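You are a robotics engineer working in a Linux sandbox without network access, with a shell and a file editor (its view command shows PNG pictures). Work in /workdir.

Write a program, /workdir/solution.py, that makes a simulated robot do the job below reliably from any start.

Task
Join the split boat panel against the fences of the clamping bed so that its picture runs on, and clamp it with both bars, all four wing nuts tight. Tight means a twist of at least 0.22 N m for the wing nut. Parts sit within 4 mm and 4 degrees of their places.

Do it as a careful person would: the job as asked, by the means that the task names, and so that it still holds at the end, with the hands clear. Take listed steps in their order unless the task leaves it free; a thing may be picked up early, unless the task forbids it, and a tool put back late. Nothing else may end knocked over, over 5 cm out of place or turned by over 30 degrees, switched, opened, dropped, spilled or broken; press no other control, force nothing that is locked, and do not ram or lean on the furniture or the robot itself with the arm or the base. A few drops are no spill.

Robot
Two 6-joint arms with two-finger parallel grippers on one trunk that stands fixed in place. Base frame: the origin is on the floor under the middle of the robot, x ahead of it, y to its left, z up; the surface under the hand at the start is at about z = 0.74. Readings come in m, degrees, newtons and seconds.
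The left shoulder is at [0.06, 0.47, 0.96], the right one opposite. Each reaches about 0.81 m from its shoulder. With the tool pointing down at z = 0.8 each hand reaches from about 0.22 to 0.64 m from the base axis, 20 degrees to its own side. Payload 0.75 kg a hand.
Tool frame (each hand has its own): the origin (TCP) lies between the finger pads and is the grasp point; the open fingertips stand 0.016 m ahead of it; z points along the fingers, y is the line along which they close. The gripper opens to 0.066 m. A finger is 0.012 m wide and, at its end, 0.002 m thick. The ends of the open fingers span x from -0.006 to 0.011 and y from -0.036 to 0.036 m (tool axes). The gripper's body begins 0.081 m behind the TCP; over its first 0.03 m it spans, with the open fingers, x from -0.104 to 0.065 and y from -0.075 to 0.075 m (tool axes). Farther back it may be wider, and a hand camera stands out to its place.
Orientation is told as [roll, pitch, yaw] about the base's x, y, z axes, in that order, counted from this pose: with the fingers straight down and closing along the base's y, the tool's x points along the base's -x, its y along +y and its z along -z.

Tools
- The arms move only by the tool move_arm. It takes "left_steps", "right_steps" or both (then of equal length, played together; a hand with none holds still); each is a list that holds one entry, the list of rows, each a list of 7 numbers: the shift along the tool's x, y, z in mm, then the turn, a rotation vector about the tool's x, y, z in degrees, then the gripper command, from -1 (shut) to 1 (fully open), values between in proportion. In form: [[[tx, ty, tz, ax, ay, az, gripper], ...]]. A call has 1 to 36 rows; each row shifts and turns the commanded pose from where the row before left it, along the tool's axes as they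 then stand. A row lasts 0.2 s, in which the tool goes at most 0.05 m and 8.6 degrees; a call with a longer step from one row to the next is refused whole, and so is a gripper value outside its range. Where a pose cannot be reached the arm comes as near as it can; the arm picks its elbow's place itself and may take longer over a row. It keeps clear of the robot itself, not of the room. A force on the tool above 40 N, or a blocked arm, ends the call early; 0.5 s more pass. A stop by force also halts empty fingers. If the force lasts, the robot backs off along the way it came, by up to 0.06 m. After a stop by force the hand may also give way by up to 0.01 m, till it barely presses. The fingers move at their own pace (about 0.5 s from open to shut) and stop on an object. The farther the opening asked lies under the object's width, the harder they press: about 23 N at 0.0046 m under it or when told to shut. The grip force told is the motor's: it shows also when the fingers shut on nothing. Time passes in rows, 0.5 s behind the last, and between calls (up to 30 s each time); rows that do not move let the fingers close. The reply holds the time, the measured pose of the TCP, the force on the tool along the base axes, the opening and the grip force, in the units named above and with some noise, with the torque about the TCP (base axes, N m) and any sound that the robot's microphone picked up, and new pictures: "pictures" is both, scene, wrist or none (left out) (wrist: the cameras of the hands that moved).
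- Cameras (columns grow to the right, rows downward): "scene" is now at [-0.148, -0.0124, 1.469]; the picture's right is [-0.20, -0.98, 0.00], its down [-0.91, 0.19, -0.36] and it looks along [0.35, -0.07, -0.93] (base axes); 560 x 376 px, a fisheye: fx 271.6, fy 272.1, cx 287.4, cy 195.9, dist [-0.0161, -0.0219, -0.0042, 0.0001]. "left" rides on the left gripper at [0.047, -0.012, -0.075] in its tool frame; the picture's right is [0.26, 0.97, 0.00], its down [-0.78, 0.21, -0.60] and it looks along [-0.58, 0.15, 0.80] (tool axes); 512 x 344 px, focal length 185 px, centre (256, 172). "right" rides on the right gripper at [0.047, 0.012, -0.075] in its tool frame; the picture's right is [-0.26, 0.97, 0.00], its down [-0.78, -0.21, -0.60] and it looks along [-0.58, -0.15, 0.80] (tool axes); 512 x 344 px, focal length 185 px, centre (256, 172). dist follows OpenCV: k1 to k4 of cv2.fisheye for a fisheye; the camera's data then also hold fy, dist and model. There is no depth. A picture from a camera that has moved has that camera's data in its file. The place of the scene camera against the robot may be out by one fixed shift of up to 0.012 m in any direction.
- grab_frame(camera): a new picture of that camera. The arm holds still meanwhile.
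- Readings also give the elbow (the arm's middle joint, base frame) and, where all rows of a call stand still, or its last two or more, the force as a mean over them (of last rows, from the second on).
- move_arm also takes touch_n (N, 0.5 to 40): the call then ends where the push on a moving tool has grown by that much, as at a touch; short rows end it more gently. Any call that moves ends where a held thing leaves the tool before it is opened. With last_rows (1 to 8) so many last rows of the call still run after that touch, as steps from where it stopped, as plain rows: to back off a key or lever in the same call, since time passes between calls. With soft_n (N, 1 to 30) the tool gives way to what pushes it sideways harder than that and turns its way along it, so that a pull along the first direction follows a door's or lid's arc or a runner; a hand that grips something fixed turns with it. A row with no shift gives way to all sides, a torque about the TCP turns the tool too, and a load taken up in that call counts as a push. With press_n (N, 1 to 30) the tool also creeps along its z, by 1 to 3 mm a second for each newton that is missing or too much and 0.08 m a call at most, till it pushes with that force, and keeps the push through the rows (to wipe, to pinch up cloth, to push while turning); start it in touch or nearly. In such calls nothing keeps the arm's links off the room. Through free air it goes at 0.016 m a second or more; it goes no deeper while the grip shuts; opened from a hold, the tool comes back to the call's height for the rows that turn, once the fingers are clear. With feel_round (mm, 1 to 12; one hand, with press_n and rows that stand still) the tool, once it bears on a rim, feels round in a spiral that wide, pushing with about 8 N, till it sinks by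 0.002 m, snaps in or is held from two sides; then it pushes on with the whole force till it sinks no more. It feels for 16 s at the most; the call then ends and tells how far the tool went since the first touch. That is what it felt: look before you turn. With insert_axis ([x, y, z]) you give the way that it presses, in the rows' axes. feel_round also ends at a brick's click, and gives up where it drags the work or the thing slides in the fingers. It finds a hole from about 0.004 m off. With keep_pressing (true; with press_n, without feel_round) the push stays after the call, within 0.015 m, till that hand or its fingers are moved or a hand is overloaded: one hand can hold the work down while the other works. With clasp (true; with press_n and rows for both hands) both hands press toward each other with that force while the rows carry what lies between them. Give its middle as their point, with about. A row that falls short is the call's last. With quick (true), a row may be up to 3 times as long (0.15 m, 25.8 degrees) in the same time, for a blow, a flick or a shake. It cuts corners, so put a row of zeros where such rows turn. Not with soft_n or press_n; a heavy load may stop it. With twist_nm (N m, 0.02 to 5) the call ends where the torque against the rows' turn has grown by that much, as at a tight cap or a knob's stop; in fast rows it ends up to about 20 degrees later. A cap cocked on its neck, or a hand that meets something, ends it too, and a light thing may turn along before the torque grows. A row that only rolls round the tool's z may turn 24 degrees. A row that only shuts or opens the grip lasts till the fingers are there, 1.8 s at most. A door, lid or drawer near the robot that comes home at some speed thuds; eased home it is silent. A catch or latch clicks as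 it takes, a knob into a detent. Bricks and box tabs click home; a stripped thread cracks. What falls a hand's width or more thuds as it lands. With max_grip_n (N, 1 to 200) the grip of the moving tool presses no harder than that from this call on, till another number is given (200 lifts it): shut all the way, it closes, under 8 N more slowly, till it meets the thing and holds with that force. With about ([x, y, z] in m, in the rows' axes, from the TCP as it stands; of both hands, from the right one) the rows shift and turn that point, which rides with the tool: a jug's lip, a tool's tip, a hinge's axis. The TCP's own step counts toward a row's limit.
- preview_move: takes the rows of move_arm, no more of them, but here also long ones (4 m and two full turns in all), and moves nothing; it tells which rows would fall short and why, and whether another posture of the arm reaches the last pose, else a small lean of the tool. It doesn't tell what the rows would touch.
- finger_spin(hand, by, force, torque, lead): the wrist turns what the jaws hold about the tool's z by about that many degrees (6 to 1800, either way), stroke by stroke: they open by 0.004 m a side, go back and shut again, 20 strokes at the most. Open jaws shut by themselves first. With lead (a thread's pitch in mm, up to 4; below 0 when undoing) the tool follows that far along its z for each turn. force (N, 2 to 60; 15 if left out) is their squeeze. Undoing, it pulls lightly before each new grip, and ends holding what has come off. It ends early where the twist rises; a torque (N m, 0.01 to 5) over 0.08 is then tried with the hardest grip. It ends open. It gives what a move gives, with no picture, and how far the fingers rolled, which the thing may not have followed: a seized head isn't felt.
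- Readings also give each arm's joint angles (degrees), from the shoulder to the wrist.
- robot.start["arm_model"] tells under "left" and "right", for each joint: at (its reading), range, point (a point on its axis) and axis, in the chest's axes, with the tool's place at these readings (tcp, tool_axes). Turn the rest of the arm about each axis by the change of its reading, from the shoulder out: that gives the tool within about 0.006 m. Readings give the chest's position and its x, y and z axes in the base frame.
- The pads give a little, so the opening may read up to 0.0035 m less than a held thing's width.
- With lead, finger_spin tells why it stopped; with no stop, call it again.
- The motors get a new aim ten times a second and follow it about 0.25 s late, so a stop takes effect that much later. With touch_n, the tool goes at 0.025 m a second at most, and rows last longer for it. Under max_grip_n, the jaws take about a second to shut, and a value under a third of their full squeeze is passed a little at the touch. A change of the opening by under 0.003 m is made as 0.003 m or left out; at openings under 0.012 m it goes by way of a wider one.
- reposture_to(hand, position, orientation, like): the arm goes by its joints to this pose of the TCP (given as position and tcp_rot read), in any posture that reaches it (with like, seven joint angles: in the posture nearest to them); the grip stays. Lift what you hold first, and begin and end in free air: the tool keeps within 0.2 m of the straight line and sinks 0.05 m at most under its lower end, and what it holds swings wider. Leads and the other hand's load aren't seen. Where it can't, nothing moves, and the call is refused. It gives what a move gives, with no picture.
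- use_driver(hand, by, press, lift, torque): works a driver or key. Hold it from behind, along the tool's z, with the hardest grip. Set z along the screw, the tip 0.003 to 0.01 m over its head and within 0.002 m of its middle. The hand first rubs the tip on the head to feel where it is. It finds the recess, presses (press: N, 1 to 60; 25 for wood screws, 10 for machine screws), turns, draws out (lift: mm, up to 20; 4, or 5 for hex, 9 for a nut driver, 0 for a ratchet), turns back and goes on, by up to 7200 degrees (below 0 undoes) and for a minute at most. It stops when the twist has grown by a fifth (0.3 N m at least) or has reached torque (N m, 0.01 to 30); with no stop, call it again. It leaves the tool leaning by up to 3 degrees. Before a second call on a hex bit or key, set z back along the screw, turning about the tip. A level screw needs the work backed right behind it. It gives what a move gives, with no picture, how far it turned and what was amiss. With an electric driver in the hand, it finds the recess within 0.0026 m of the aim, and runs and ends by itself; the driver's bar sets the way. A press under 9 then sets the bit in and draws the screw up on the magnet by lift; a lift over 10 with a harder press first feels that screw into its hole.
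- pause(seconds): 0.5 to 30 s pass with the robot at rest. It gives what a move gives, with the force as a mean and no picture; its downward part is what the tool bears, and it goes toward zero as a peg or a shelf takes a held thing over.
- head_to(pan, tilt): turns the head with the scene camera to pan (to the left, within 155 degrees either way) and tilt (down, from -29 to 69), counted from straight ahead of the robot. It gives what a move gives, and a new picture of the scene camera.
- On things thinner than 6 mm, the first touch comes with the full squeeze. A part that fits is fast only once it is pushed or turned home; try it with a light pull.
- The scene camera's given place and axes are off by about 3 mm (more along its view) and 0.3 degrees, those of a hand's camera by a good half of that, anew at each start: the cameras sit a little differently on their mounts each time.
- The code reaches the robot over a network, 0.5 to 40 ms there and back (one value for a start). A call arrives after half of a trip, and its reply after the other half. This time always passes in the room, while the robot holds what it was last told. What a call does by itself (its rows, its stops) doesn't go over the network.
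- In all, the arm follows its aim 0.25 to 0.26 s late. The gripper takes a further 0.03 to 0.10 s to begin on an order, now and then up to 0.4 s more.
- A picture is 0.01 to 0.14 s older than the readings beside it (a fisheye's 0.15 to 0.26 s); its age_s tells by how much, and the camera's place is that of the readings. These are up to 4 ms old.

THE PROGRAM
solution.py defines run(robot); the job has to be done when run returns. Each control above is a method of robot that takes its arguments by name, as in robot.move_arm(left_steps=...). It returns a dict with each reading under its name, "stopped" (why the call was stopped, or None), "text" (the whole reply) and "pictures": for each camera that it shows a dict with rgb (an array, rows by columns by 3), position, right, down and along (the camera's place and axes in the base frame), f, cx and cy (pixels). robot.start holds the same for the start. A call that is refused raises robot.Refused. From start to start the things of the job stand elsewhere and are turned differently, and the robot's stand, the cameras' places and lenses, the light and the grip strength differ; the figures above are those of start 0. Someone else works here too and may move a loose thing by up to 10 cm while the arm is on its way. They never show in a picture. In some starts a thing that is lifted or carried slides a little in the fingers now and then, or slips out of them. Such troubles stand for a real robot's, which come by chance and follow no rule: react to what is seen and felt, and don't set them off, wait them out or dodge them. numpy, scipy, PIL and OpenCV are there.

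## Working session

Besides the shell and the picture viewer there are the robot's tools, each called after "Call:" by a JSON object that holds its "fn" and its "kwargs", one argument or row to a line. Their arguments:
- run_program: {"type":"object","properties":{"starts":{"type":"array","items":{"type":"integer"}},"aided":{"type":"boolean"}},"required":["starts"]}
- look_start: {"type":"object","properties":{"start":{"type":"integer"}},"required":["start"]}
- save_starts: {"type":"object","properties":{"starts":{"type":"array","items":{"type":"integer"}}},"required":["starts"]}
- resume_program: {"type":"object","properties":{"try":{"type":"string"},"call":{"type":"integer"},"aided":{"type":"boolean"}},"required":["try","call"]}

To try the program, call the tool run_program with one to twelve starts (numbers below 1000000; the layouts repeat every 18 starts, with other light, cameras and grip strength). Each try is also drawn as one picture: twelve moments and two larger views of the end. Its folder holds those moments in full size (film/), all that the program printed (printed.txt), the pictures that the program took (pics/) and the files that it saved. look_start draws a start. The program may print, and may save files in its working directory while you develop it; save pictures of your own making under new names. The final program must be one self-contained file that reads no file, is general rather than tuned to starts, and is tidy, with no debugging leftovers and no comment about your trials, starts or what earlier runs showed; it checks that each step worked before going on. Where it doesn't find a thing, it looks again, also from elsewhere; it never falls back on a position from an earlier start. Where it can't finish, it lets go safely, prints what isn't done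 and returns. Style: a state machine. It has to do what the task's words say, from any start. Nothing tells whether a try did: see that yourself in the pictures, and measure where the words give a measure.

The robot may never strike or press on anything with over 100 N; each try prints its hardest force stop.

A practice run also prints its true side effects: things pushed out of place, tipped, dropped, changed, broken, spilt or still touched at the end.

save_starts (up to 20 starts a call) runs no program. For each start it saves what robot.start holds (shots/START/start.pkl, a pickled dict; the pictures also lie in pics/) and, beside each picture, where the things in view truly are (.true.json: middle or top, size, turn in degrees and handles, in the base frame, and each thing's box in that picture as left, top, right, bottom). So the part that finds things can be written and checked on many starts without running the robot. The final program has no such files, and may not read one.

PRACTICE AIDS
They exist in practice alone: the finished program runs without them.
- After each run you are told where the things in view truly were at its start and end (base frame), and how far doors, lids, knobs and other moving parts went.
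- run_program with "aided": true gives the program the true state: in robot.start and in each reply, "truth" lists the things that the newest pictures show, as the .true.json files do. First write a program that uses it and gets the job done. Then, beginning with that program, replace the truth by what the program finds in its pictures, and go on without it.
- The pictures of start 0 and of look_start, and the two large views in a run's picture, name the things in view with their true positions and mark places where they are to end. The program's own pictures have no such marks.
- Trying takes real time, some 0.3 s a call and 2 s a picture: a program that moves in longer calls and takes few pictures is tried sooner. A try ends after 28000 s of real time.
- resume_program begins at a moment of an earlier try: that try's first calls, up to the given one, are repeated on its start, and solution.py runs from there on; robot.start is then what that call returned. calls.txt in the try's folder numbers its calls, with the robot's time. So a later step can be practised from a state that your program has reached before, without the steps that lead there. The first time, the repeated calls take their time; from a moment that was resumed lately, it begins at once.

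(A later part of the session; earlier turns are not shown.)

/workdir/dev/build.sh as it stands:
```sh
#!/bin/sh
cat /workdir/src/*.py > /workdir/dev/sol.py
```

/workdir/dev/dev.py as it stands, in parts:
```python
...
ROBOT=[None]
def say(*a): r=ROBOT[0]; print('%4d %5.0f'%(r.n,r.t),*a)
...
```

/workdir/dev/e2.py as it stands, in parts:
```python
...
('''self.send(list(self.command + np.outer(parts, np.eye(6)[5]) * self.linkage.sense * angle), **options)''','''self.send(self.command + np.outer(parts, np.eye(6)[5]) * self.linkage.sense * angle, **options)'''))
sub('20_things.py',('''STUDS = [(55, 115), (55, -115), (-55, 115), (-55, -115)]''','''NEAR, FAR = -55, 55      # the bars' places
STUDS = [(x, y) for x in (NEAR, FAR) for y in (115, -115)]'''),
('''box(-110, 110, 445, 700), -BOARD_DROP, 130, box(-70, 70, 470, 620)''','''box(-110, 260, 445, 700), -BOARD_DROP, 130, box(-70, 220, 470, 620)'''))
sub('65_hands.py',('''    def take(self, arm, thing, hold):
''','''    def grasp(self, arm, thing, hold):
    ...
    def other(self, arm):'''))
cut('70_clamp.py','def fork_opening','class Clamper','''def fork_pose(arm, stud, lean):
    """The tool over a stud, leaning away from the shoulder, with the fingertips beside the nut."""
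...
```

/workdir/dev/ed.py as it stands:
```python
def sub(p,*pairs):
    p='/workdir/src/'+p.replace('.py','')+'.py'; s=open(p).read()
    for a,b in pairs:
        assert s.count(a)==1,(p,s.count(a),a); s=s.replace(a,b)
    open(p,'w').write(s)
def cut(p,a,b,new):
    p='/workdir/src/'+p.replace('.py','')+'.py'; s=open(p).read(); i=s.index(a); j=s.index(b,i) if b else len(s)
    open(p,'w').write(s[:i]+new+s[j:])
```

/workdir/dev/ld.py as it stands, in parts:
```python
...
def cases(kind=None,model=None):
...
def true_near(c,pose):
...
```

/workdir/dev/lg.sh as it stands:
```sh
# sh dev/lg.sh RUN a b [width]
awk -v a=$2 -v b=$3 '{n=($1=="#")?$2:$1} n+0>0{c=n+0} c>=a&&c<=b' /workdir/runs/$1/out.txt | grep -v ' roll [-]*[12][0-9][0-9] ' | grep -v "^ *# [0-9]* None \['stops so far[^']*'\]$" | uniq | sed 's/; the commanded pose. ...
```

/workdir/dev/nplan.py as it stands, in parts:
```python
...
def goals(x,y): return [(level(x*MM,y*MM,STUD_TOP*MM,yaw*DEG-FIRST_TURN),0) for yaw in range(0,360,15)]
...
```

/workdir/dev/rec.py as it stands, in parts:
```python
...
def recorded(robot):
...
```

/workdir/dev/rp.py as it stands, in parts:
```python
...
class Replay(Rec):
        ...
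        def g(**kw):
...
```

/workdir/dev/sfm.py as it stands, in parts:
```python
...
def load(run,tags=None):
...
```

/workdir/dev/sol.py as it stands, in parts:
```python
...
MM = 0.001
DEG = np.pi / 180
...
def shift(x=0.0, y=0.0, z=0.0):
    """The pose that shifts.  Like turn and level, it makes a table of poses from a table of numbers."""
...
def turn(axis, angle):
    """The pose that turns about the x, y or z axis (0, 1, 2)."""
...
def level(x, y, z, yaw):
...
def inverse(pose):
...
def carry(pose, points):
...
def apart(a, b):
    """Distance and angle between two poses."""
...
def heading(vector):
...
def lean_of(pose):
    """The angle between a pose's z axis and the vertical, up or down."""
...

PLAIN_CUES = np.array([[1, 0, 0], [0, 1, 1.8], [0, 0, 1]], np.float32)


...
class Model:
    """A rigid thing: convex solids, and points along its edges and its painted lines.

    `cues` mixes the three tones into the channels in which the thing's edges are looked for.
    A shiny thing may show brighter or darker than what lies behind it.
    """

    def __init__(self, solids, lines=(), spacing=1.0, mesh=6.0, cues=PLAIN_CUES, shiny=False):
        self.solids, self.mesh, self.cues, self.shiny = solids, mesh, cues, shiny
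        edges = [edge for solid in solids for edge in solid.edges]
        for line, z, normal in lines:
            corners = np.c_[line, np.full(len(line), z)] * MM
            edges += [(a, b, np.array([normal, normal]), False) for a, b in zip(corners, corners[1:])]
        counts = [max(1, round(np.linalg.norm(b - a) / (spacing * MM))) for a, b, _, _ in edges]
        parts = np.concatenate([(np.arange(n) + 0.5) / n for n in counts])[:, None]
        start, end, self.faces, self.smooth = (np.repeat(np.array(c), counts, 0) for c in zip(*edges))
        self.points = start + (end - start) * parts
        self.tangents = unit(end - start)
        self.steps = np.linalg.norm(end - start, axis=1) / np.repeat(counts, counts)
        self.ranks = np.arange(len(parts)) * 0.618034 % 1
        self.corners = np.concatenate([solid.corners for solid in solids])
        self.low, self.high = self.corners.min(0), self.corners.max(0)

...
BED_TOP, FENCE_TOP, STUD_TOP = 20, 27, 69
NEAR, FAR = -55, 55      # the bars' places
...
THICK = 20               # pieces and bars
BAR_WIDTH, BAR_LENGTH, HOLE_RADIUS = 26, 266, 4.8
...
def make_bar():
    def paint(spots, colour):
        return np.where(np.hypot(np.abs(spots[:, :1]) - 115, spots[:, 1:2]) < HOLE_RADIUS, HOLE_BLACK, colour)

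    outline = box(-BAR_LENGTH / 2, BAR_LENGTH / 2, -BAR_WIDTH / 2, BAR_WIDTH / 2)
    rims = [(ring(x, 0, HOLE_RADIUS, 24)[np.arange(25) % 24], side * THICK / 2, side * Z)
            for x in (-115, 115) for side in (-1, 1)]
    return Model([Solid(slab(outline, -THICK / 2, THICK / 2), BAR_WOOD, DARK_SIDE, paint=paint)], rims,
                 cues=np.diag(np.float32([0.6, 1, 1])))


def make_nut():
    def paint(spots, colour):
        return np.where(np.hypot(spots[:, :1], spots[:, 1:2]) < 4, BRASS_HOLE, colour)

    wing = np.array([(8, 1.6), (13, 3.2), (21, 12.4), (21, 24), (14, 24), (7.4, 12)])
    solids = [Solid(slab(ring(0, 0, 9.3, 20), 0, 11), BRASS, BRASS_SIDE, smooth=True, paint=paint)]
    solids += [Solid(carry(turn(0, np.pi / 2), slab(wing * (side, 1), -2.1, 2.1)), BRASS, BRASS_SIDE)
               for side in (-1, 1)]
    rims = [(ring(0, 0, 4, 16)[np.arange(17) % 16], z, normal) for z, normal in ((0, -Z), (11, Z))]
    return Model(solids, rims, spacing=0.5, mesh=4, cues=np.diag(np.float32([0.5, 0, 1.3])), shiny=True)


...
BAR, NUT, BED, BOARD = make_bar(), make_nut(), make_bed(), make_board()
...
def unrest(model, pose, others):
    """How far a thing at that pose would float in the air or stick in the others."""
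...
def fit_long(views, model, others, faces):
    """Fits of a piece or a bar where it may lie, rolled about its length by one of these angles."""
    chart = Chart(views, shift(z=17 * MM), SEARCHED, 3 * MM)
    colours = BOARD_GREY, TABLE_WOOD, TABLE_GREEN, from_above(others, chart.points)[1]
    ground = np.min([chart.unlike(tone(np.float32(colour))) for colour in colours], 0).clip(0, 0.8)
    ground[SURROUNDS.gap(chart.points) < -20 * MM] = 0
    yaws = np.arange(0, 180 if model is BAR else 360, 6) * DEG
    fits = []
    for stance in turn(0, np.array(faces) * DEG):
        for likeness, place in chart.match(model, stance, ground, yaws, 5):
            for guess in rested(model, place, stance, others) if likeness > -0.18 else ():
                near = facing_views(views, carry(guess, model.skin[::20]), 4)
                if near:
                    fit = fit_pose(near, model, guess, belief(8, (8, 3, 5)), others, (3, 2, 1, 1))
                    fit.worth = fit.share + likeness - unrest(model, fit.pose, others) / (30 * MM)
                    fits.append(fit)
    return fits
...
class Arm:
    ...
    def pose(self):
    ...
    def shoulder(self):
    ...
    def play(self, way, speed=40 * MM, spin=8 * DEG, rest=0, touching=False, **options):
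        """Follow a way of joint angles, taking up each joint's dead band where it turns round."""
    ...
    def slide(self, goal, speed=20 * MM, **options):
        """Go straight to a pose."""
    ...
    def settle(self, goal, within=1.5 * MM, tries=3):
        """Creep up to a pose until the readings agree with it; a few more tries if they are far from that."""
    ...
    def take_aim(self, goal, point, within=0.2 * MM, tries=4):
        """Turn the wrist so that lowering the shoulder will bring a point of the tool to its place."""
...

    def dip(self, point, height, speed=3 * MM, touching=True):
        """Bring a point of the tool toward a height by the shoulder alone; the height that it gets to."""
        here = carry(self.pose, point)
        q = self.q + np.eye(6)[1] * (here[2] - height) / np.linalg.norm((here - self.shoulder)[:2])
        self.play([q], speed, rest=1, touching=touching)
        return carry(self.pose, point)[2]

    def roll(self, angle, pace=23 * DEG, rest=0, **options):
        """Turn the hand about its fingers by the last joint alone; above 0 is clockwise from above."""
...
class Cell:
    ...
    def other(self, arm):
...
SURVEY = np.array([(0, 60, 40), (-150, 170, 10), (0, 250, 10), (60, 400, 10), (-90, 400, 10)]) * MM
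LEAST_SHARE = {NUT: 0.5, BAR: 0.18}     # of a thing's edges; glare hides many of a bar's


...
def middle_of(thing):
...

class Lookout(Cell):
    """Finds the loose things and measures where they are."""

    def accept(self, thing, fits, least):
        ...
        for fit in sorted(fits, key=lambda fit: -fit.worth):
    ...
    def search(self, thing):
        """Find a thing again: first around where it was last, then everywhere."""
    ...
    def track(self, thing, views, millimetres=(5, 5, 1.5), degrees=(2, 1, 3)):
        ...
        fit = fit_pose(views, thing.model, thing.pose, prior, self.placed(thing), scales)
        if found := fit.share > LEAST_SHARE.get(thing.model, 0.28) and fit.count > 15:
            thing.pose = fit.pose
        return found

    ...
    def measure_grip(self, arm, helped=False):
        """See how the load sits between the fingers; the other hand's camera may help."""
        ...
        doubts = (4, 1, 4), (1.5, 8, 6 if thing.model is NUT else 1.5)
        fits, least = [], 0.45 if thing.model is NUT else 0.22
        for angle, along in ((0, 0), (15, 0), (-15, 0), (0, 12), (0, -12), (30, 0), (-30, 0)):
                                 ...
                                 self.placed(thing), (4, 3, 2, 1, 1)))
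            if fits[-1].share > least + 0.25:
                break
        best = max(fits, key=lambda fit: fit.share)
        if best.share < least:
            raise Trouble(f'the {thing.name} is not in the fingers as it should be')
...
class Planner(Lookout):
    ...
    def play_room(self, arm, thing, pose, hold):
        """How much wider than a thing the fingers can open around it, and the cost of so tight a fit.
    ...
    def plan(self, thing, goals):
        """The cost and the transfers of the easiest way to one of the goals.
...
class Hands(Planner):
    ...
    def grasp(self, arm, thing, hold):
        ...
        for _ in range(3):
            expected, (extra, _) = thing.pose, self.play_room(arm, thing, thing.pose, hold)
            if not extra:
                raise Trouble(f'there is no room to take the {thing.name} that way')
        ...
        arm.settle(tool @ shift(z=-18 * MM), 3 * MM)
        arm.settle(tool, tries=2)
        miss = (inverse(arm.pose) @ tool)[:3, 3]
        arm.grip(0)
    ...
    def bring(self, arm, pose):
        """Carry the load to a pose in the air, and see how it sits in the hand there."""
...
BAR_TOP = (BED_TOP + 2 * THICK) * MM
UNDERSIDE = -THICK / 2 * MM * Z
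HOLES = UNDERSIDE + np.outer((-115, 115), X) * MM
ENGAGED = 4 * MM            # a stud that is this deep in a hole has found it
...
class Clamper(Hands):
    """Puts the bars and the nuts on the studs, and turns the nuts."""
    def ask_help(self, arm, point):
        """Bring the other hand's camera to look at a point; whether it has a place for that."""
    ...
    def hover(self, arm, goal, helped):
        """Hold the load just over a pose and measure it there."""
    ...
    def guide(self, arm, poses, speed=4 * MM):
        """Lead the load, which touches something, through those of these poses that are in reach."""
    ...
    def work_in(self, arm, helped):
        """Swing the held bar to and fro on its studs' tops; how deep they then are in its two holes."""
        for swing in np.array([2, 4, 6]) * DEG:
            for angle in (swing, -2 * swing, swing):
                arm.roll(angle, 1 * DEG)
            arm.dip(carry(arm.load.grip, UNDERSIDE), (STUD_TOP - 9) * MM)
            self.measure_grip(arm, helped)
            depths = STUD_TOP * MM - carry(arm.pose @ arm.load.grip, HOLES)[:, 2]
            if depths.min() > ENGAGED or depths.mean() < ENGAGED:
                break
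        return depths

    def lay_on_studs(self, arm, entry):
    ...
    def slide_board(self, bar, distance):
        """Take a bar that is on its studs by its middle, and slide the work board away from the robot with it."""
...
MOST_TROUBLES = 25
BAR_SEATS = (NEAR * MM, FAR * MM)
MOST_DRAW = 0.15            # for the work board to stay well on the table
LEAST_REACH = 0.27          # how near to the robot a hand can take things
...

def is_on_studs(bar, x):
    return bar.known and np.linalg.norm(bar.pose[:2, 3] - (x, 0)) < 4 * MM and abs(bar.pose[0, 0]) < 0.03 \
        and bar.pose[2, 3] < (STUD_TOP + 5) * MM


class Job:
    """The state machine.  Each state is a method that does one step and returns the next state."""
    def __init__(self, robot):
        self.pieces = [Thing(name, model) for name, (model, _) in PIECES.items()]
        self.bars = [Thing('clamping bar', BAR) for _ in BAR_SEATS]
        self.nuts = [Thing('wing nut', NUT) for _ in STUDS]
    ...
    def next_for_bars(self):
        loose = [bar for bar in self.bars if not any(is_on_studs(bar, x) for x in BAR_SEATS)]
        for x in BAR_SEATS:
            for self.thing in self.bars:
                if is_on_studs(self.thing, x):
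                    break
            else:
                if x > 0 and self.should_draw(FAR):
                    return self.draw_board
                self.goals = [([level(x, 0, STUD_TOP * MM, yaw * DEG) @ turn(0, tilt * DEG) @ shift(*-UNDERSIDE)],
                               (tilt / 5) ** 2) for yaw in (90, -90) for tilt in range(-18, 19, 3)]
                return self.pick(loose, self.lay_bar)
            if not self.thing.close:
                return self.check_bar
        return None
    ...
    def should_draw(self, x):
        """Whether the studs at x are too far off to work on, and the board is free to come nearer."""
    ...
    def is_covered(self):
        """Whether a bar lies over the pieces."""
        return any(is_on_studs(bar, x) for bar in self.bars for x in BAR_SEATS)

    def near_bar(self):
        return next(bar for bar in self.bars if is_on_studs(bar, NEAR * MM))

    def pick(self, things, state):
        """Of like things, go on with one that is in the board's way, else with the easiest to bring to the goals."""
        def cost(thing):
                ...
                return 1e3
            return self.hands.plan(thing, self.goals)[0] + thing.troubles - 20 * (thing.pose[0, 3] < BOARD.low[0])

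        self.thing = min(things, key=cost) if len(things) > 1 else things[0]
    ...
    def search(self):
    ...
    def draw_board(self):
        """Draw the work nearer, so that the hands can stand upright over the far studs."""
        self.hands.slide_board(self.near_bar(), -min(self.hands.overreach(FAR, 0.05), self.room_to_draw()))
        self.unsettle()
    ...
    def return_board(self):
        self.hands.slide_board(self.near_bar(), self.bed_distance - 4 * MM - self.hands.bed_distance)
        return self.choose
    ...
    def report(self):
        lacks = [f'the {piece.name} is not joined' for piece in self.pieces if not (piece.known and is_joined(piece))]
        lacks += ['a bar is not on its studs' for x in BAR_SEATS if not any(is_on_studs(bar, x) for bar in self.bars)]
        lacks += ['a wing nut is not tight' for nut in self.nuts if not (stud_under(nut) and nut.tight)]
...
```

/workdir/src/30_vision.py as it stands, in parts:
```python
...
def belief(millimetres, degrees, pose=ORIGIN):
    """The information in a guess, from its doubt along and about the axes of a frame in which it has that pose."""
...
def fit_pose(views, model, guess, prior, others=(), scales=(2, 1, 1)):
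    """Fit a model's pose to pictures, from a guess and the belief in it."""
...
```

```bash
cd /workdir/dev; cat > q20.py <<'E'
from ld import *
C=[c for c in cases(None,lambda m:m=='BAR')]
def mg(c,key,stop):
    grip0=inverse(c['tool'])@c['guess']; fits=[]
    for angle, along in ((0, 0), (15, 0), (-15, 0), (0, 12), (0, -12), (30, 0), (-30, 0)):
        grip = shift(*PAD + along * MM * X) @ turn(1, angle * DEG) @ shift(*-PAD) @ grip0
        fits.append(fit_pose(c['views'], BAR, c['tool'] @ grip, belief((4,1,4),(1.5,8,1.5), shift(*-PAD) @ grip), c['others'], (4, 3, 2, 1, 1)))
        if key(fits[-1])>stop: break
    return max(fits,key=key),len(fits)
old=BAR.cues
for name,cues,shiny,key,stop in (('now',np.diag(old),False,lambda f:f.share,.47),('shiny ',(0.5,0,1.3),True,lambda f:(f.share+f.ends)/2,.72),('shiny2',(0.3,0,1.3),True,lambda f:(f.share+f.ends)/2,.7)):
    BAR.cues,BAR.shiny=np.diag(np.float32(cues)),shiny
    R=[];bad=[]
    for c in C:
        if c['kind']!='grip': continue
        f,k=mg(c,key,stop); p,t=true_near(c,f.pose); e=(f.pose[:3,3]-p)/MM; te=lean_of(f.pose)/DEG-min(t,180-t)
        if np.abs(e).max()>4 or abs(te)>3 or key(f)<.55 and shiny: bad.append('%s@%d v%d %s t%.0f s%.2f e%.2f'%(c['run'][9:],c['n'],len(c['views']),e.round(),te,f.share,f.ends))
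        elif len(c['views'])==2: R.append([*e,te,k])
    R=np.array(R); print(name,len(R),R.mean(0).round(2),R.std(0).round(2)); print('   ',*bad,sep='\n    ') if name!='now' else print(len(bad))
    if shiny:
        W=[]
        for c in C:
            if c['kind']=='track' and abs(c['guess'][2,3]-.05)>.008:
                f=fit_pose(c['views'],BAR,c['guess'],c['prior'],c['others'],c['scales'])
                W+=[(round(float(g.ends),2),d) for d in (-60,-25,25,60) for g in [fit_pose(c['views'],BAR,f.pose@shift(d*MM),c['prior'],c['others'],c['scales'])] if apart(g.pose,f.pose)[0]>.01]
        print(sorted(W)[-10:])
E
python3 - < q20.py
```

```text
now 37 [0.42 0.63 0.11 0.12 2.41] [1.05 0.65 1.04 0.78 2.5 ]
21
shiny  44 [ 0.49  0.53 -0.52  0.18  3.75] [1.02 0.66 1.42 0.86 2.92]
   
    105@200 v1 [-1. 75. -9.] t21 s0.58 e0.47
    105@207 v2 [-1. 81.  0.] t23 s0.39 e0.44
    105@218 v2 [-2. 92. -6.] t0 s0.47 e0.57
    105@224 v2 [ -2.  91. -18.] t11 s0.39 e0.71
    105@230 v2 [ -2.  90. -19.] t11 s0.38 e0.72
    105@236 v2 [11. 92. 14.] t-17 s0.27 e0.64
    105@288 v2 [-1. -0. -6.] t3 s0.74 e0.75
    93@368 v2 [1. 0. 8.] t-1 s0.69 e0.77
    96@281 v1 [ 1. -9. -0.] t0 s0.82 e0.50
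    96@442 v2 [ 4.  1. -5.] t-2 s0.51 e0.56
    96@502 v2 [ 1. -6. -2.] t-1 s0.60 e0.52
[(0.31, 60), (0.32, -25), (0.33, 25), (0.39, 60), (0.45, 25), (0.52, 60), (0.54, -60), (0.58, -25), (0.6, 25), (0.61, -25)]
shiny2 44 [ 0.66  0.69 -0.16  0.09  3.77] [1.11 0.75 0.97 0.82 2.86]
   
    105@200 v1 [-1. 75. -9.] t21 s0.60 e0.46
    105@207 v2 [-1. 89.  3.] t-7 s0.35 e0.52
    105@218 v2 [ -2.  80. -12.] t27 s0.44 e0.60
    105@224 v2 [ -2.  91. -19.] t11 s0.40 e0.68
    105@230 v2 [ -2.  90. -20.] t11 s0.39 e0.68
    105@236 v2 [11. 92. 15.] t-18 s0.19 e0.62
    105@270 v1 [-0.  5. -3.] t-0 s0.69 e0.72
    105@277 v2 [-0.  1. -6.] t2 s0.64 e0.72
    105@288 v2 [-1. -0. -7.] t3 s0.71 e0.68
    93@368 v2 [1. 0. 7.] t-1 s0.71 e0.70
    96@281 v1 [ 1. -9. -0.] t1 s0.78 e0.50
    96@442 v2 [ 4.  1. -5.] t-2 s0.51 e0.55
[(0.39, 60), (0.43, 60), (0.45, 25), (0.46, -25), (0.53, -60), (0.54, 25), (0.54, 60), (0.56, -60), (0.58, -25), (0.61, -25)]
```

```bash
cd /workdir/dev; python3 - <<'E'
from ed import *
sub('10_solids',('''PLAIN_CUES = np.array([[1, 0, 0], [0, 1, 1.8], [0, 0, 1]], np.float32)
''','''# These mix the three tones of a picture into the channels in which a thing's edges are looked for.
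PLAIN_CUES = np.array([[1, 0, 0], [0, 1, 1.8], [0, 0, 1]], np.float32)
SHINY_CUES = np.diag(np.float32([0.5, 0, 1.3]))
'''),('''    `cues` mixes the three tones into the channels in which the thing's edges are looked for.
''',''),('mesh=6.0, cues=PLAIN_CUES, shiny=False','mesh=6.0, shiny=False'),
('''        self.solids, self.mesh, self.cues, self.shiny = solids, mesh, cues, shiny
''','''        self.solids, self.mesh, self.shiny, self.cues = solids, mesh, shiny, SHINY_CUES if shiny else PLAIN_CUES
'''))
sub('20_things',(''', rims,
                 cues=np.diag(np.float32([0.6, 1, 1])))''',', rims, shiny=True)'),(' cues=np.diag(np.float32([0.5, 0, 1.3])),',''))
E
sh build.sh; cat > q21.py <<'E'
from ld import *
import collections
R=collections.defaultdict(list)
for c in cases():
    if c['run'].endswith('105') and 190<c['n']<240: continue
    f=fit_pose(c['views'],c['M'],c['guess'],c['prior'],c['others'],c['scales'])
    k=c['model'] if c['model'] in('BAR','NUT') else 'piece'
    R[c['kind'],k,k=='BAR' and bool(abs(f.pose[2,3]-.05)<.008)].append((f.share,f.ends))
for k,v in sorted(R.items()):
    v=np.array(v); print(k,len(v),np.sort(v[:,0])[:4].round(2),np.median(v[:,0]).round(2),np.sort(v[:,1])[:5].round(2),np.median(v[:,1]).round(2))
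E
python3 - < q21.py
```

```text
('check', 'BAR', False) 5 [0.87 0.89 0.89 0.92] 0.89 [0.78 0.82 0.82 0.87 0.87] 0.82
('check', 'BAR', True) 13 [0.83 0.83 0.85 0.86] 0.88 [0.5  0.62 0.71 0.76 0.79] 0.8
('check', 'piece', False) 132 [0.32 0.35 0.4  0.42] 0.65 [0.46 0.47 0.54 0.56 0.57] 0.77
('grip', 'BAR', False) 61 [0.47 0.5  0.52 0.52] 0.77 [0.09 0.21 0.37 0.42 0.46] 0.71
('grip', 'BAR', True) 2 [0.88 0.98] 0.93 [0.83 0.9 ] 0.87
('grip', 'NUT', False) 81 [0.4  0.54 0.61 0.62] 0.79 [0.42 0.53 0.58 0.59 0.6 ] 0.76
('grip', 'piece', False) 34 [0.3  0.49 0.52 0.54] 0.62 [0.02 0.4  0.4  0.41 0.41] 0.63
('track', 'BAR', False) 19 [0.57 0.59 0.7  0.7 ] 0.83 [0.7  0.7  0.73 0.79 0.82] 0.89
('track', 'BAR', True) 10 [0.74 0.75 0.89 0.9 ] 0.9 [0.1  0.26 0.27 0.27 0.5 ] 0.53
('track', 'NUT', False) 50 [0.62 0.67 0.72 0.73] 0.87 [0.58 0.65 0.71 0.72 0.73] 0.85
('track', 'piece', False) 37 [0.33 0.33 0.6  0.61] 0.73 [0.02 0.03 0.48 0.55 0.57] 0.74
```

```bash
cd /workdir/dev; python3 - <<'E'
from ed import *
sub('34_find',("fit.worth = fit.share + likeness - unrest(model,","fit.worth = (fit.share + fit.ends) / 2 + likeness - unrest(model,"))
sub('55_keep',('''LEAST_SHARE = {NUT: 0.5, BAR: 0.18}     # of a thing's edges; glare hides many of a bar's
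''',''),
('''class Lookout(Cell):''','''def seat_under(bar):
    """NEAR or FAR if a bar is on those studs; None for a loose one."""
    if bar.known and abs(bar.pose[0, 0]) < 0.03 and bar.pose[2, 3] < (STUD_TOP + 5) * MM:
        return next((x for x in (NEAR, FAR) if np.linalg.norm(bar.pose[:2, 3] / MM - (x, 0)) < 4), None)
    return None


class Lookout(Cell):'''),
('''        if found := fit.share > LEAST_SHARE.get(thing.model, 0.28) and fit.count > 15:
''','''        share = fit.share if seat_under(thing) else min(fit.share, fit.ends)
        if found := share > (0.5 if thing.model.shiny else 0.28) and fit.count > 15:
'''),
('''0.45 if thing.model is NUT else 0.22''','''0.42 if thing.model.shiny else 0.22'''),
('''            if fits[-1].share > least + 0.25:
                break
        best = max(fits, key=lambda fit: fit.share)
''','''            if min(fits[-1].share, fits[-1].ends) > least + 0.22:
                break
        best = max(fits, key=lambda fit: fit.share + fit.ends + 0.12 * (fit is fits[0]))
'''))
sub('40_arm',('''    def dip(self, point, height, speed=3 * MM, touching=True):
        """Bring a point of the tool toward a height by the shoulder alone; the height that it gets to."""
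''','''    def dip(self, point, height, speed=3 * MM, wiggle=np.zeros((0, 3))):
        """Bring a point of the tool toward a height by the shoulder alone; the height that it gets to.

        On the way the wrist's three joints go through the rows of `wiggle`.
        """
'''),
('''        self.play([q], speed, rest=1, touching=touching)
''','''        way = np.linspace(self.q, q, len(wiggle) + 2)[1:]
        way[:-1, 3:] += wiggle
        self.play(way, speed, 1.2 * DEG, rest=1, touching=True)
'''))
sub('65_hands',('''            expected, (extra, _) = thing.pose, self.play_room(arm, thing, thing.pose, hold)
''','''            expected, (extra, tightness) = thing.pose, self.play_room(arm, thing, thing.pose, hold)
'''),('''        arm.settle(tool, tries=2)
        miss = (inverse''','''        if tightness > 1:
            arm.slide(tool, 6 * MM, rest=1, touching=True)
        else:
            arm.settle(tool, tries=2)
        miss = (inverse'''))
sub('90_job',('''BAR_SEATS = (NEAR * MM, FAR * MM)
''',''),
('''def is_on_studs(bar, x):
    return bar.known and np.linalg.norm(bar.pose[:2, 3] - (x, 0)) < 4 * MM and abs(bar.pose[0, 0]) < 0.03 \\
        and bar.pose[2, 3] < (STUD_TOP + 5) * MM
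''','''def is_before_board(thing):
    """Whether a thing lies or leans on the table between the robot and the work board."""
    x, _, z = carry(thing.pose, thing.model.corners).min(0)
    return x < BOARD.low[0] and z < -5 * MM
'''),
("for _ in BAR_SEATS]","for _ in (NEAR, FAR)]"),
('''        loose = [bar for bar in self.bars if not any(is_on_studs(bar, x) for x in BAR_SEATS)]
        for x in BAR_SEATS:
            for self.thing in self.bars:
                if is_on_studs(self.thing, x):
                    break
            else:
                if x > 0 and self.should_draw(FAR):
                    return self.draw_board
                self.goals = [([level(x, 0, STUD_TOP * MM, yaw * DEG) @ turn(0, tilt * DEG) @ shift(*-UNDERSIDE)],
                               (tilt / 5) ** 2) for yaw in (90, -90) for tilt in range(-18, 19, 3)]
                return self.pick(loose, self.lay_bar)
            if not self.thing.close:
''','''        for x in (NEAR, FAR):
            if not self.bar_at(x):
                if x == FAR and self.should_draw(FAR):
                    return self.draw_board
                self.goals = [([level(x * MM, 0, STUD_TOP * MM, yaw * DEG) @ turn(0, tilt * DEG) @ shift(*-UNDERSIDE)],
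                               (tilt / 5) ** 2) for yaw in (90, -90) for tilt in range(-18, 19, 3)]
                return self.pick([bar for bar in self.bars if not seat_under(bar)], self.lay_bar)
            self.thing = self.bar_at(x)
            if not self.thing.close:
'''),
('''        loose = [bar for bar in self.bars if not any(is_on_studs(bar, x) for x in BAR_SEATS)]
        if any(bar.pose[0, 3] < BOARD.low[0] + BAR_WIDTH * MM for bar in loose if bar.known):
''','''        loose = [bar for bar in self.bars if not seat_under(bar)]
        if any(is_before_board(bar) for bar in loose if bar.known):
'''),
('''        return any(is_on_studs(bar, x) for bar in self.bars for x in BAR_SEATS)

    def near_bar(self):
        return next(bar for bar in self.bars if is_on_studs(bar, NEAR * MM))
''','''        return any(map(seat_under, self.bars))

    def bar_at(self, x):
        return next((bar for bar in self.bars if seat_under(bar) == x), None)
'''),
('''go on with one that is in the board's way, else with the easiest to bring to the goals.''','''go on with one that lies in the way, else with the easiest to bring to the goals.'''),
('''            return self.hands.plan(thing, self.goals)[0] + thing.troubles - 20 * (thing.pose[0, 3] < BOARD.low[0])
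''','''            in_the_way = is_before_board(thing) + 2 * (middle_of(thing)[2] > BED_TOP * MM)
            return self.hands.plan(thing, self.goals)[0] + thing.troubles - 20 * in_the_way
'''),
("slide_board(self.near_bar(), -min","slide_board(self.bar_at(NEAR), -min"),
("slide_board(self.near_bar(), self","slide_board(self.bar_at(NEAR), self"),
("for x in BAR_SEATS if not any(is_on_studs(bar, x) for bar in self.bars)]","for x in (NEAR, FAR) if not self.bar_at(x)]"))
E
sh build.sh; grep -n "BAR_SEATS\|is_on_studs\|near_bar\|touching=False)" sol.py
cat > exp2.py <<'E'
import dev
from dev import *
dev.VERBOSE=False
def wig(n,roll,side):
    k=np.arange(n)
    return np.c_[side*np.cos(k*2.2),side*np.sin(k*2.2),roll*(-1.)**k]*DEG
class Done(Exception): pass
def lay(self,arm,entry):
    bar=arm.load
    seat = level(carry(entry, UNDERSIDE)[0], 0, BAR_TOP - THICK / 2 * MM, heading(entry[:3, 0]))
    self.bring(arm, shift(z=20 * MM) @ entry)
    helped = self.ask_help(arm, seat[:3, 3] + (0, np.sign(self.other(arm).shoulder[1]) * 0.1, 0.03))
    say('RES lean',lean_of(arm.pose)/DEG,'hand',arm.linkage.hand)
    for miss in [(0,0),(2,0),(-2,0),(0,2),(0,-2),(0,0),(1.5,1.5),(-1.5,-1.5)]:
      for how in 'ABC':
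        self.hover(arm, entry, helped)
        goal=shift(*np.multiply(miss,MM))@entry; spot=carry(bar.grip,UNDERSIDE)
        arm.take_aim(goal@inverse(bar.grip),spot)
        if how=='A':
            arm.dip(spot,63*MM)
            for a in (2,-4,2): arm.roll(a*DEG,DEG)
            arm.dip(spot,60*MM)
        else: arm.dip(spot,62*MM,wiggle=wig(9,1.8,0.6*(how=='C')))
        z=carry(arm.pose,spot)/MM
        self.measure_grip(arm,helped)
        h=carry(arm.pose@bar.grip,HOLES)/MM
        say('RES',how,miss,'IN ' if (69-h[:,2]).min()>3 else 'out',(69-h[:,2]).round(),'at',z.round(1),'F',arm.force)
        self.guide(arm, [shift(z=12 * MM) @ entry])
    raise Done
def then(job):
    Clamper.lay_on_studs=lay; Job.next_for_pieces=lambda s:None
    try: job.run()
    except Done: pass
def start(robot):
    with recorded(robot) as robot:
        ROBOT[0]=robot; then(Job(robot))
E
cat > ../solution.py <<'E'
import sys; sys.path.insert(0,'/workdir/dev'); import exp2
def run(robot): exp2.start(robot)
E
```

```text
(no output)
```

Call:
{"fn": "run_program", "kwargs": {
  "starts": [85,86,95,88,84],
  "aided": true
}}

```text
start 85: the program ran to its end; ended at 510 s after 384 calls; force stops 0; side effects: clamp bar2 is still touched; picture: runs/047_start85/film.png
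truly, at the start (base frame, m): sun piece middle [0.528, -0.433, 0.762], turned -90.0 degrees; red sail piece middle [0.493, 0.075, 0.762], turned 82.0 degrees; white sail piece middle [0.528, -0.35, 0.762], turned -90.0 degrees; sprig piece middle [0.528, 0.152, 0.762], turned -90.0 degrees; clamping bar middle [0.368, 0.015, 0.762], turned -90.0 degrees; clamping bar middle [0.368, -0.305, 0.762], turned -90.0 degrees; wing nut middle [0.616, 0.225, 0.761], turned -106.0 degrees; wing nut middle [0.499, 0.219, 0.761], turned -108.0 degrees; wing nut middle [0.445, -0.558, 0.749], turned -85.0 degrees; clamp work board middle [0.494, -0.145, 0.749], turned -90.0 degrees; clamping bed middle [0.523, -0.145, 0.786], turned -90.0 degrees; blue work t-shirt middle [0.532, 0.403, 0.784], its own corners (two of the hem, then the upper outer ends) [[0.626, 0.411, 0.744], [0.521, 0.384, 0.742], [0.613, 0.531, 0.752], [0.601, 0.343, 0.741]], the middle of its top edge [0.422, 0.434, 0.744], 12% lying open
truly, at the end (base frame, m): sun piece middle [0.528, -0.433, 0.762], turned -90.0 degrees; red sail piece middle [0.493, 0.075, 0.762], turned 82.0 degrees; white sail piece middle [0.528, -0.35, 0.762], turned -90.0 degrees; sprig piece middle [0.528, 0.152, 0.762], turned -90.0 degrees; clamping bar middle [0.368, 0.015, 0.762], turned -90.0 degrees; clamping bar middle [0.467, -0.147, 0.841], turned -90.0 degrees; wing nut middle [0.616, 0.224, 0.761], turned -106.0 degrees; wing nut middle [0.498, 0.219, 0.761], turned -108.0 degrees; clamping bed middle [0.522, -0.146, 0.786], turned -90.0 degrees; clamp work board middle [0.493, -0.145, 0.749], turned -90.0 degrees; clamp leaflet middle [0.763, -0.12, 0.873], turned -92.0 degrees; blue work t-shirt middle [0.532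, 0.403, 0.784], its own corners (two of the hem, then the upper outer ends) [[0.626, 0.411, 0.744], [0.521, 0.384, 0.742], [0.613, 0.531, 0.752], [0.601, 0.343, 0.741]], the middle of its top edge [0.422, 0.434, 0.744], 12% lying open

start 86: the program ran to its end; ended at 523 s after 393 calls; force stops 0; side effects: clamp bar2 is still touched; picture: runs/047_start86/film.png
truly, at the start (base frame, m): sun piece middle [0.528, -0.333, 0.762], turned -90.0 degrees; red sail piece middle [0.537, 0.146, 0.762], turned -91.0 degrees; white sail piece middle [0.528, -0.25, 0.762], turned -90.0 degrees; sprig piece middle [0.535, 0.222, 0.762], turned 93.0 degrees; clamping bar middle [0.314, 0.175, 0.753], turned 90.0 degrees; clamping bar middle [0.339, -0.253, 0.761], turned 76.0 degrees; wing nut middle [0.531, 0.338, 0.761], turned 101.0 degrees; wing nut middle [0.514, -0.437, 0.761], turned 21.0 degrees; wing nut middle [0.415, 0.347, 0.761], turned -48.0 degrees; wing nut middle [0.463, -0.41, 0.764], turned -90.0 degrees; blue work t-shirt middle [0.532, 0.502, 0.784], its own corners (two of the hem, then the upper outer ends) [[0.626, 0.51, 0.744], [0.522, 0.483, 0.742], [0.613, 0.631, 0.752], [0.601, 0.443, 0.741]], the middle of its top edge [0.422, 0.534, 0.744], 12% lying open; clamp work board middle [0.493, -0.045, 0.749], turned -90.0 degrees; clamping bed middle [0.523, -0.045, 0.786], turned -90.0 degrees
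truly, at the end (base frame, m): sun piece middle [0.528, -0.334, 0.762], turned -90.0 degrees; red sail piece middle [0.537, 0.146, 0.762], turned -91.0 degrees; white sail piece middle [0.528, -0.25, 0.762], turned -90.0 degrees; sprig piece middle [0.535, 0.222, 0.762], turned 93.0 degrees; clamping bar middle [0.314, 0.175, 0.753], turned 90.0 degrees; clamping bar middle [0.468, -0.046, 0.848], turned -91.0 degrees; wing nut middle [0.514, -0.437, 0.761], turned 21.0 degrees; wing nut middle [0.415, 0.347, 0.761], turned -48.0 degrees; wing nut middle [0.463, -0.41, 0.764], turned -90.0 degrees; clamping bed middle [0.522, -0.046, 0.786], turned -90.0 degrees; clamp work board middle [0.493, -0.045, 0.749], turned -90.0 degrees; clamp leaflet middle [0.799, -0.091, 0.873], turned -82.0 degrees; blue work t-shirt middle [0.532, 0.502, 0.784], its own corners (two of the hem, then the upper outer ends) [[0.626, 0.51, 0.744], [0.522, 0.483, 0.742], [0.613, 0.631, 0.752], [0.601, 0.443, 0.741]], the middle of its top edge [0.422, 0.534, 0.744], 12% lying open

start 95: the program ran to its end; ended at 504 s after 388 calls; force stops 0; side effects: clamp bar2 is still touched; picture: runs/047_start95/film.png
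truly, at the start (base frame, m): sun piece middle [0.528, -0.433, 0.762], turned -90.0 degrees; red sail piece middle [0.528, 0.066, 0.762], turned -90.0 degrees; white sail piece middle [0.528, -0.35, 0.762], turned -90.0 degrees; sprig piece middle [0.528, 0.152, 0.762], turned -90.0 degrees; clamping bar middle [0.368, 0.015, 0.762], turned -90.0 degrees; clamping bar middle [0.368, -0.305, 0.762], turned -90.0 degrees; wing nut middle [0.592, 0.239, 0.761], turned -5.0 degrees; wing nut middle [0.63, -0.538, 0.761], turned 28.0 degrees; wing nut middle [0.393, 0.198, 0.761], turned 128.0 degrees; wing nut middle [0.44, -0.506, 0.761], turned -177.0 degrees; clamping bed middle [0.523, -0.145, 0.786], turned -90.0 degrees; clamp work board middle [0.493, -0.145, 0.749], turned -90.0 degrees
truly, at the end (base frame, m): sun piece middle [0.528, -0.434, 0.762], turned -90.0 degrees; red sail piece middle [0.528, 0.066, 0.762], turned -90.0 degrees; white sail piece middle [0.528, -0.35, 0.762], turned -90.0 degrees; sprig piece middle [0.528, 0.152, 0.762], turned -90.0 degrees; clamping bar middle [0.368, 0.015, 0.762], turned -90.0 degrees; clamping bar middle [0.465, -0.147, 0.839], turned -90.0 degrees; wing nut middle [0.591, 0.238, 0.761], turned -5.0 degrees; wing nut middle [0.393, 0.198, 0.761], turned 129.0 degrees; wing nut middle [0.44, -0.506, 0.761], turned -177.0 degrees; clamping bed middle [0.522, -0.146, 0.786], turned -90.0 degrees; clamp work board middle [0.493, -0.145, 0.749], turned -90.0 degrees; clamp leaflet middle [0.774, -0.136, 0.873], turned -90.0 degrees; blue work t-shirt middle [0.532, 0.402, 0.784], its own corners (two of the hem, then the upper outer ends) [[0.626, 0.41, 0.744], [0.522, 0.383, 0.742], [0.613, 0.531, 0.752],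 [0.601, 0.343, 0.741]], the middle of its top edge [0.422, 0.434, 0.744], 12% lying open

start 88: the program ran to its end; ended at 556 s after 408 calls; force stops 0; side effects: clamp bar2 is still touched; picture: runs/047_start88/film.png
truly, at the start (base frame, m): sun piece middle [0.58, -0.4, 0.762], turned 90.0 degrees; red sail piece middle [0.528, 0.116, 0.762], turned -90.0 degrees; white sail piece middle [0.517, -0.331, 0.762], turned -85.0 degrees; sprig piece middle [0.528, 0.202, 0.762], turned -90.0 degrees; clamping bar middle [0.368, 0.065, 0.762], turned -90.0 degrees; clamping bar middle [0.317, -0.235, 0.753], turned 89.0 degrees; wing nut middle [0.546, 0.329, 0.749], turned -35.0 degrees; wing nut middle [0.487, 0.278, 0.761], turned -157.0 degrees; wing nut middle [0.41, -0.445, 0.761], turned 54.0 degrees; clamp work board middle [0.494, -0.095, 0.749], turned -90.0 degrees; clamping bed middle [0.523, -0.095, 0.786], turned -90.0 degrees
truly, at the end (base frame, m): sun piece middle [0.58, -0.4, 0.762], turned 90.0 degrees; red sail piece middle [0.528, 0.116, 0.762], turned -90.0 degrees; white sail piece middle [0.517, -0.331, 0.762], turned -85.0 degrees; sprig piece middle [0.528, 0.202, 0.762], turned -90.0 degrees; clamping bar middle [0.368, 0.065, 0.762], turned -90.0 degrees; clamping bar middle [0.465, -0.099, 0.841], turned 90.0 degrees; wing nut middle [0.546, 0.329, 0.749], turned -35.0 degrees; wing nut middle [0.487, 0.278, 0.761], turned -157.0 degrees; wing nut middle [0.41, -0.446, 0.761], turned 54.0 degrees; clamping bed middle [0.522, -0.096, 0.786], turned -90.0 degrees; clamp work board middle [0.493, -0.095, 0.749], turned -90.0 degrees; clamp leaflet middle [0.801, -0.132, 0.873], turned -96.0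 degrees; blue work t-shirt middle [0.532, 0.453, 0.784], its own corners (two of the hem, then the upper outer ends) [[0.626, 0.461, 0.744], [0.521, 0.434, 0.742], [0.613, 0.581, 0.752], [0.601, 0.393, 0.741]], the middle of its top edge [0.422, 0.484, 0.744], 12% lying open

start 84: the program ran to its end; ended at 564 s after 410 calls; force stops 0; side effects: clamp bar2 is still touched; picture: runs/047_start84/film.png
truly, at the start (base frame, m): sun piece middle [0.478, -0.383, 0.762], turned -90.0 degrees; red sail piece middle [0.478, 0.116, 0.762], turned -90.0 degrees; white sail piece middle [0.444, -0.309, 0.762], turned -99.0 degrees; sprig piece middle [0.583, 0.195, 0.762], turned 80.0 degrees; clamping bar middle [0.318, 0.065, 0.762], turned -90.0 degrees; clamping bar middle [0.267, -0.313, 0.753], turned -90.0 degrees; wing nut middle [0.589, 0.27, 0.761], turned 126.0 degrees; wing nut middle [0.431, 0.242, 0.761], turned 72.0 degrees; wing nut middle [0.451, -0.502, 0.75], turned 158.0 degrees; clamping bed middle [0.473, -0.095, 0.786], turned -90.0 degrees; clamp work board middle [0.444, -0.095, 0.749], turned -90.0 degrees; clamp leaflet middle [0.72, -0.13, 0.873], turned -92.0 degrees
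truly, at the end (base frame, m): sun piece middle [0.478, -0.384, 0.762], turned -90.0 degrees; red sail piece middle [0.478, 0.116, 0.762], turned -90.0 degrees; white sail piece middle [0.444, -0.309, 0.762], turned -99.0 degrees; sprig piece middle [0.582, 0.195, 0.762], turned 80.0 degrees; clamping bar middle [0.318, 0.065, 0.762], turned -90.0 degrees; clamping bar middle [0.414, -0.095, 0.841], turned 89.0 degrees; wing nut middle [0.588, 0.27, 0.761], turned 126.0 degrees; wing nut middle [0.532, -0.477, 0.761], turned -128.0 degrees; wing nut middle [0.431, 0.242, 0.761], turned 72.0 degrees; clamping bed middle [0.472, -0.096, 0.786], turned -90.0 degrees; clamp work board middle [0.443, -0.095, 0.749], turned -90.0 degrees; clamp leaflet middle [0.72, -0.13, 0.873], turned -92.0 degrees; blue work t-shirt middle [0.482, 0.453, 0.784], its own corners (two of the hem, then the upper outer ends) [[0.576, 0.461, 0.744], [0.471, 0.434, 0.742], [0.563, 0.581, 0.752], [0.551, 0.393, 0.741]], the middle of its top edge [0.372, 0.484, 0.744], 12% lying open
```

```bash
cd /workdir; cat > dev/q22.py <<'E'
import re,glob,collections,sys
T=collections.defaultdict(lambda:collections.defaultdict(list))
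for f in sorted(glob.glob('/workdir/runs/%s_*/out.txt'%sys.argv[1])):
    for l in open(f):
        if 'RES lean' in l or 'Trouble' in l: print(f.split('/')[3],l.strip())
        m=re.search(r'RES (\w) (\(.*?\)) (IN |out) \[(.*?)\]',l)
        if m: T[m[2]][m[1]].append('+' if m[3]=='IN ' else '(%s)'%','.join(x.rstrip('.') for x in m[4].split()))
for k,v in T.items():
    for h,r in v.items(): print(k,h,*r)
print({h:sum(v[h].count('+') for v in T.values()) for h in v})
E
python3 dev/q22.py 047
```

```text
047_start84 99   222 RES lean 0.25256771059019506 hand 0.19970943893566975
047_start85 77   170 RES lean 1.1678270610826573 hand 0.19972128078900353
047_start86 78   170 RES lean 9.432330203478596 hand 0.1998268500477351
047_start88 96   218 RES lean 1.0969414994364 hand 0.19971642396157607
047_start95 79   169 RES lean 0.7764681376274191 hand 0.19971206773753056
(0, 0) A + + + + + + + + + +
(0, 0) B + (-1,14) + + + + + (1,3) + (2,4)
(0, 0) C + + + + + + + + + +
(2, 0) A (7,3) (-1,-0) (-1,-1) (-1,-1) +
(2, 0) B (8,3) + + + +
(2, 0) C + (3,15) + + (2,9)
(-2, 0) A (-2,0) + (8,-1) (-1,12) (-1,-1)
(-2, 0) B + (2,6) (-1,10) + (-1,13)
(-2, 0) C (-1,12) (-2,11) + + (-0,17)
(0, 2) A + (-1,-0) + + (-1,-0)
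(0, 2) B + + + + (9,-1)
(0, 2) C + + + + +
(0, -2) A (-1,-0) + + (-1,-1) +
(0, -2) B (-1,-1) + + (-1,-1) (-1,3)
(0, -2) C (-1,-1) (-2,-1) + (-1,-1) (-0,7)
(1.5, 1.5) A + + (-1,-1) + +
(1.5, 1.5) B + (0,11) + + (-0,-0)
(1.5, 1.5) C + + + + (8,2)
(-1.5, -1.5) A (-1,-1) + (-1,-1) (-1,-1) +
(-1.5, -1.5) B + (-2,6) (-0,10) (-1,-1) (-1,-1)
(-1.5, -1.5) C (-1,8) (-2,-1) (26,-2) (8,-1) +
{'A': 24, 'B': 23, 'C': 26}
```

```bash
cd /workdir/dev; python3 - <<'E'
from ed import *
sub('40_arm',('''    def dip(self, point, height, speed=3 * MM, wiggle=np.zeros((0, 3))):
        """Bring a point of the tool toward a height by the shoulder alone; the height that it gets to.

        On the way the wrist's three joints go through the rows of `wiggle`.
        """
''','''    def dip(self, point, height, speed=3 * MM):
        """Bring a point of the tool toward a height by the shoulder alone; the height that it gets to."""
'''),
('''        way = np.linspace(self.q, q, len(wiggle) + 2)[1:]
        way[:-1, 3:] += wiggle
        self.play(way, speed, 1.2 * DEG, rest=1, touching=True)
''','''        self.play([q], speed, rest=1, touching=True)
'''))
sub('70_clamp',('''        for swing in np.array([2, 4, 6]) * DEG:
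            for angle in (swing, -2 * swing, swing):
                arm.roll(angle, 1 * DEG)
            arm.dip(carry(arm.load.grip, UNDERSIDE), (STUD_TOP - 9) * MM)
            self.measure_grip(arm, helped)
            depths = STUD_TOP * MM - carry(arm.pose @ arm.load.grip, HOLES)[:, 2]
            if depths.min() > ENGAGED or depths.mean() < ENGAGED:
                break
        return depths
''','''        for angle in (2, -4, 2):
            arm.roll(angle * DEG, 1 * DEG)
        arm.dip(carry(arm.load.grip, UNDERSIDE), (STUD_TOP - 9) * MM)
        self.measure_grip(arm, helped)
        return STUD_TOP * MM - carry(arm.pose @ arm.load.grip, HOLES)[:, 2]
'''))
E
sh build.sh; f() { sh lg.sh $1 $2 $3 170 | grep -v 'aimed\| roll \|fits' | sed 's/TRUE.*//'; echo ...; }; f 046_start102 654 664; f 046_start102 680 733
```

```text
 656 1156 track clamping bar (-55.3,0.7,49.8|-90.7/0.3) s0.86 n159 
 657 1158 settle [ 0.08 -1.66 1.29] 0.5
 658 1159 settle [-0.36 0.55 0.41] 0.4
 663 1165 hauled right [-1.29 -2.94 -0.84] lean 0
 663 1165 bench moved (-38.9,-3.7,-0.8|-1.2/0.5) s0.86 n159 now [ 383.54 -100.36] [0.423, -0.096, 0.786]
...
 683 1203 register [ 0.69 -0.47 0.4 -0.09 -0.11 0.02] s0.76 n80
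 683 1203 grip change [-0.17 0.2 -0.03 0.13 -1. -0.8 ] s0.93 n68 w 10.8 (0.8,-329.3,39.8|121.2/90.0) 
 684 1204 settle [0.11 1.76 0.98] 0.4
 686 1207 settle [-1.39 0.19 -0.02] 0.3
 687 1208 let go (0.8,-329.7,12.0|120.5/89.6)
 689 1211 plan wing nut (0.8,-329.7,9.3|120.0/90.0) 11.2 r w42 40>25 (-150.0,0.0,3.8|-90.0/24.0) ; l w18 10>10 (55.0,115.0,69.0|-30.0/0.0)
 694 1219 identify win(1.1,-329.9,10.0|119.3/91.7)
 694 1219 plan wing nut (1.1,-329.9,10.0|119.3/91.7) 11.2 r w42 41>25 (-150.0,0.0,3.8|-90.0/24.0) ; l w18 10>10 (55.0,115.0,69.0|-30.0/0.0)
 696 1229 track wing nut (1.4,-329.5,11.2|119.1/91.4) s0.92 n126 
 698 1231 settle [ 0.13 -0.26 -0.85] 0.5
 699 1233 settle [-1.24 0.5 -0.12] 0.2
Trouble: the bed is not where it should be.
 703 1242 recover s0.24 n63
 705 1250 settle [1.32 2.02 0.28] 0.5
 706 1252 settle [ 0.69 0.04 -0.79] 0.3
 707 1253 let go (-79.5,-195.3,10.2|89.9/90.1)
 712 1259 bench moved (-0.2,0.4,0.0|0.1/0.2) s0.67 n276 now [384.2 -99.03] [0.384, -0.1, 0.786]
 718 1272 identify win(-80.0,-196.3,9.1|91.0/91.2)
 718 1272 plan wing nut (-80.0,-196.3,9.1|91.0/91.2) 11.1 r w42 41>25 (-150.0,0.0,3.8|-90.0/24.0) ; l w18 10>10 (55.0,115.0,69.0|-30.0/0.0)
 722 1279 identify win(-79.3,-196.1,8.8|90.5/87.7)
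 722 1279 plan wing nut (-79.3,-196.1,8.8|90.5/87.7) 10.9 r w42 37>25 (-150.0,0.0,3.8|-90.0/24.0) ; l w18 10>10 (55.0,115.0,69.0|-30.0/0.0)
 724 1287 track wing nut (-79.6,-195.9,9.9|91.1/89.3) s0.89 n122 
 726 1289 settle [ 1.52 1.09 -0.12] 0.4
 727 1291 settle [-0.5 0.75 1.15] 0.5
Trouble: the bed is not where it should be.
 731 1300 recover s0.23 n59
 733 1309 settle [0.77 1.21 1.32] 0.2
...
```

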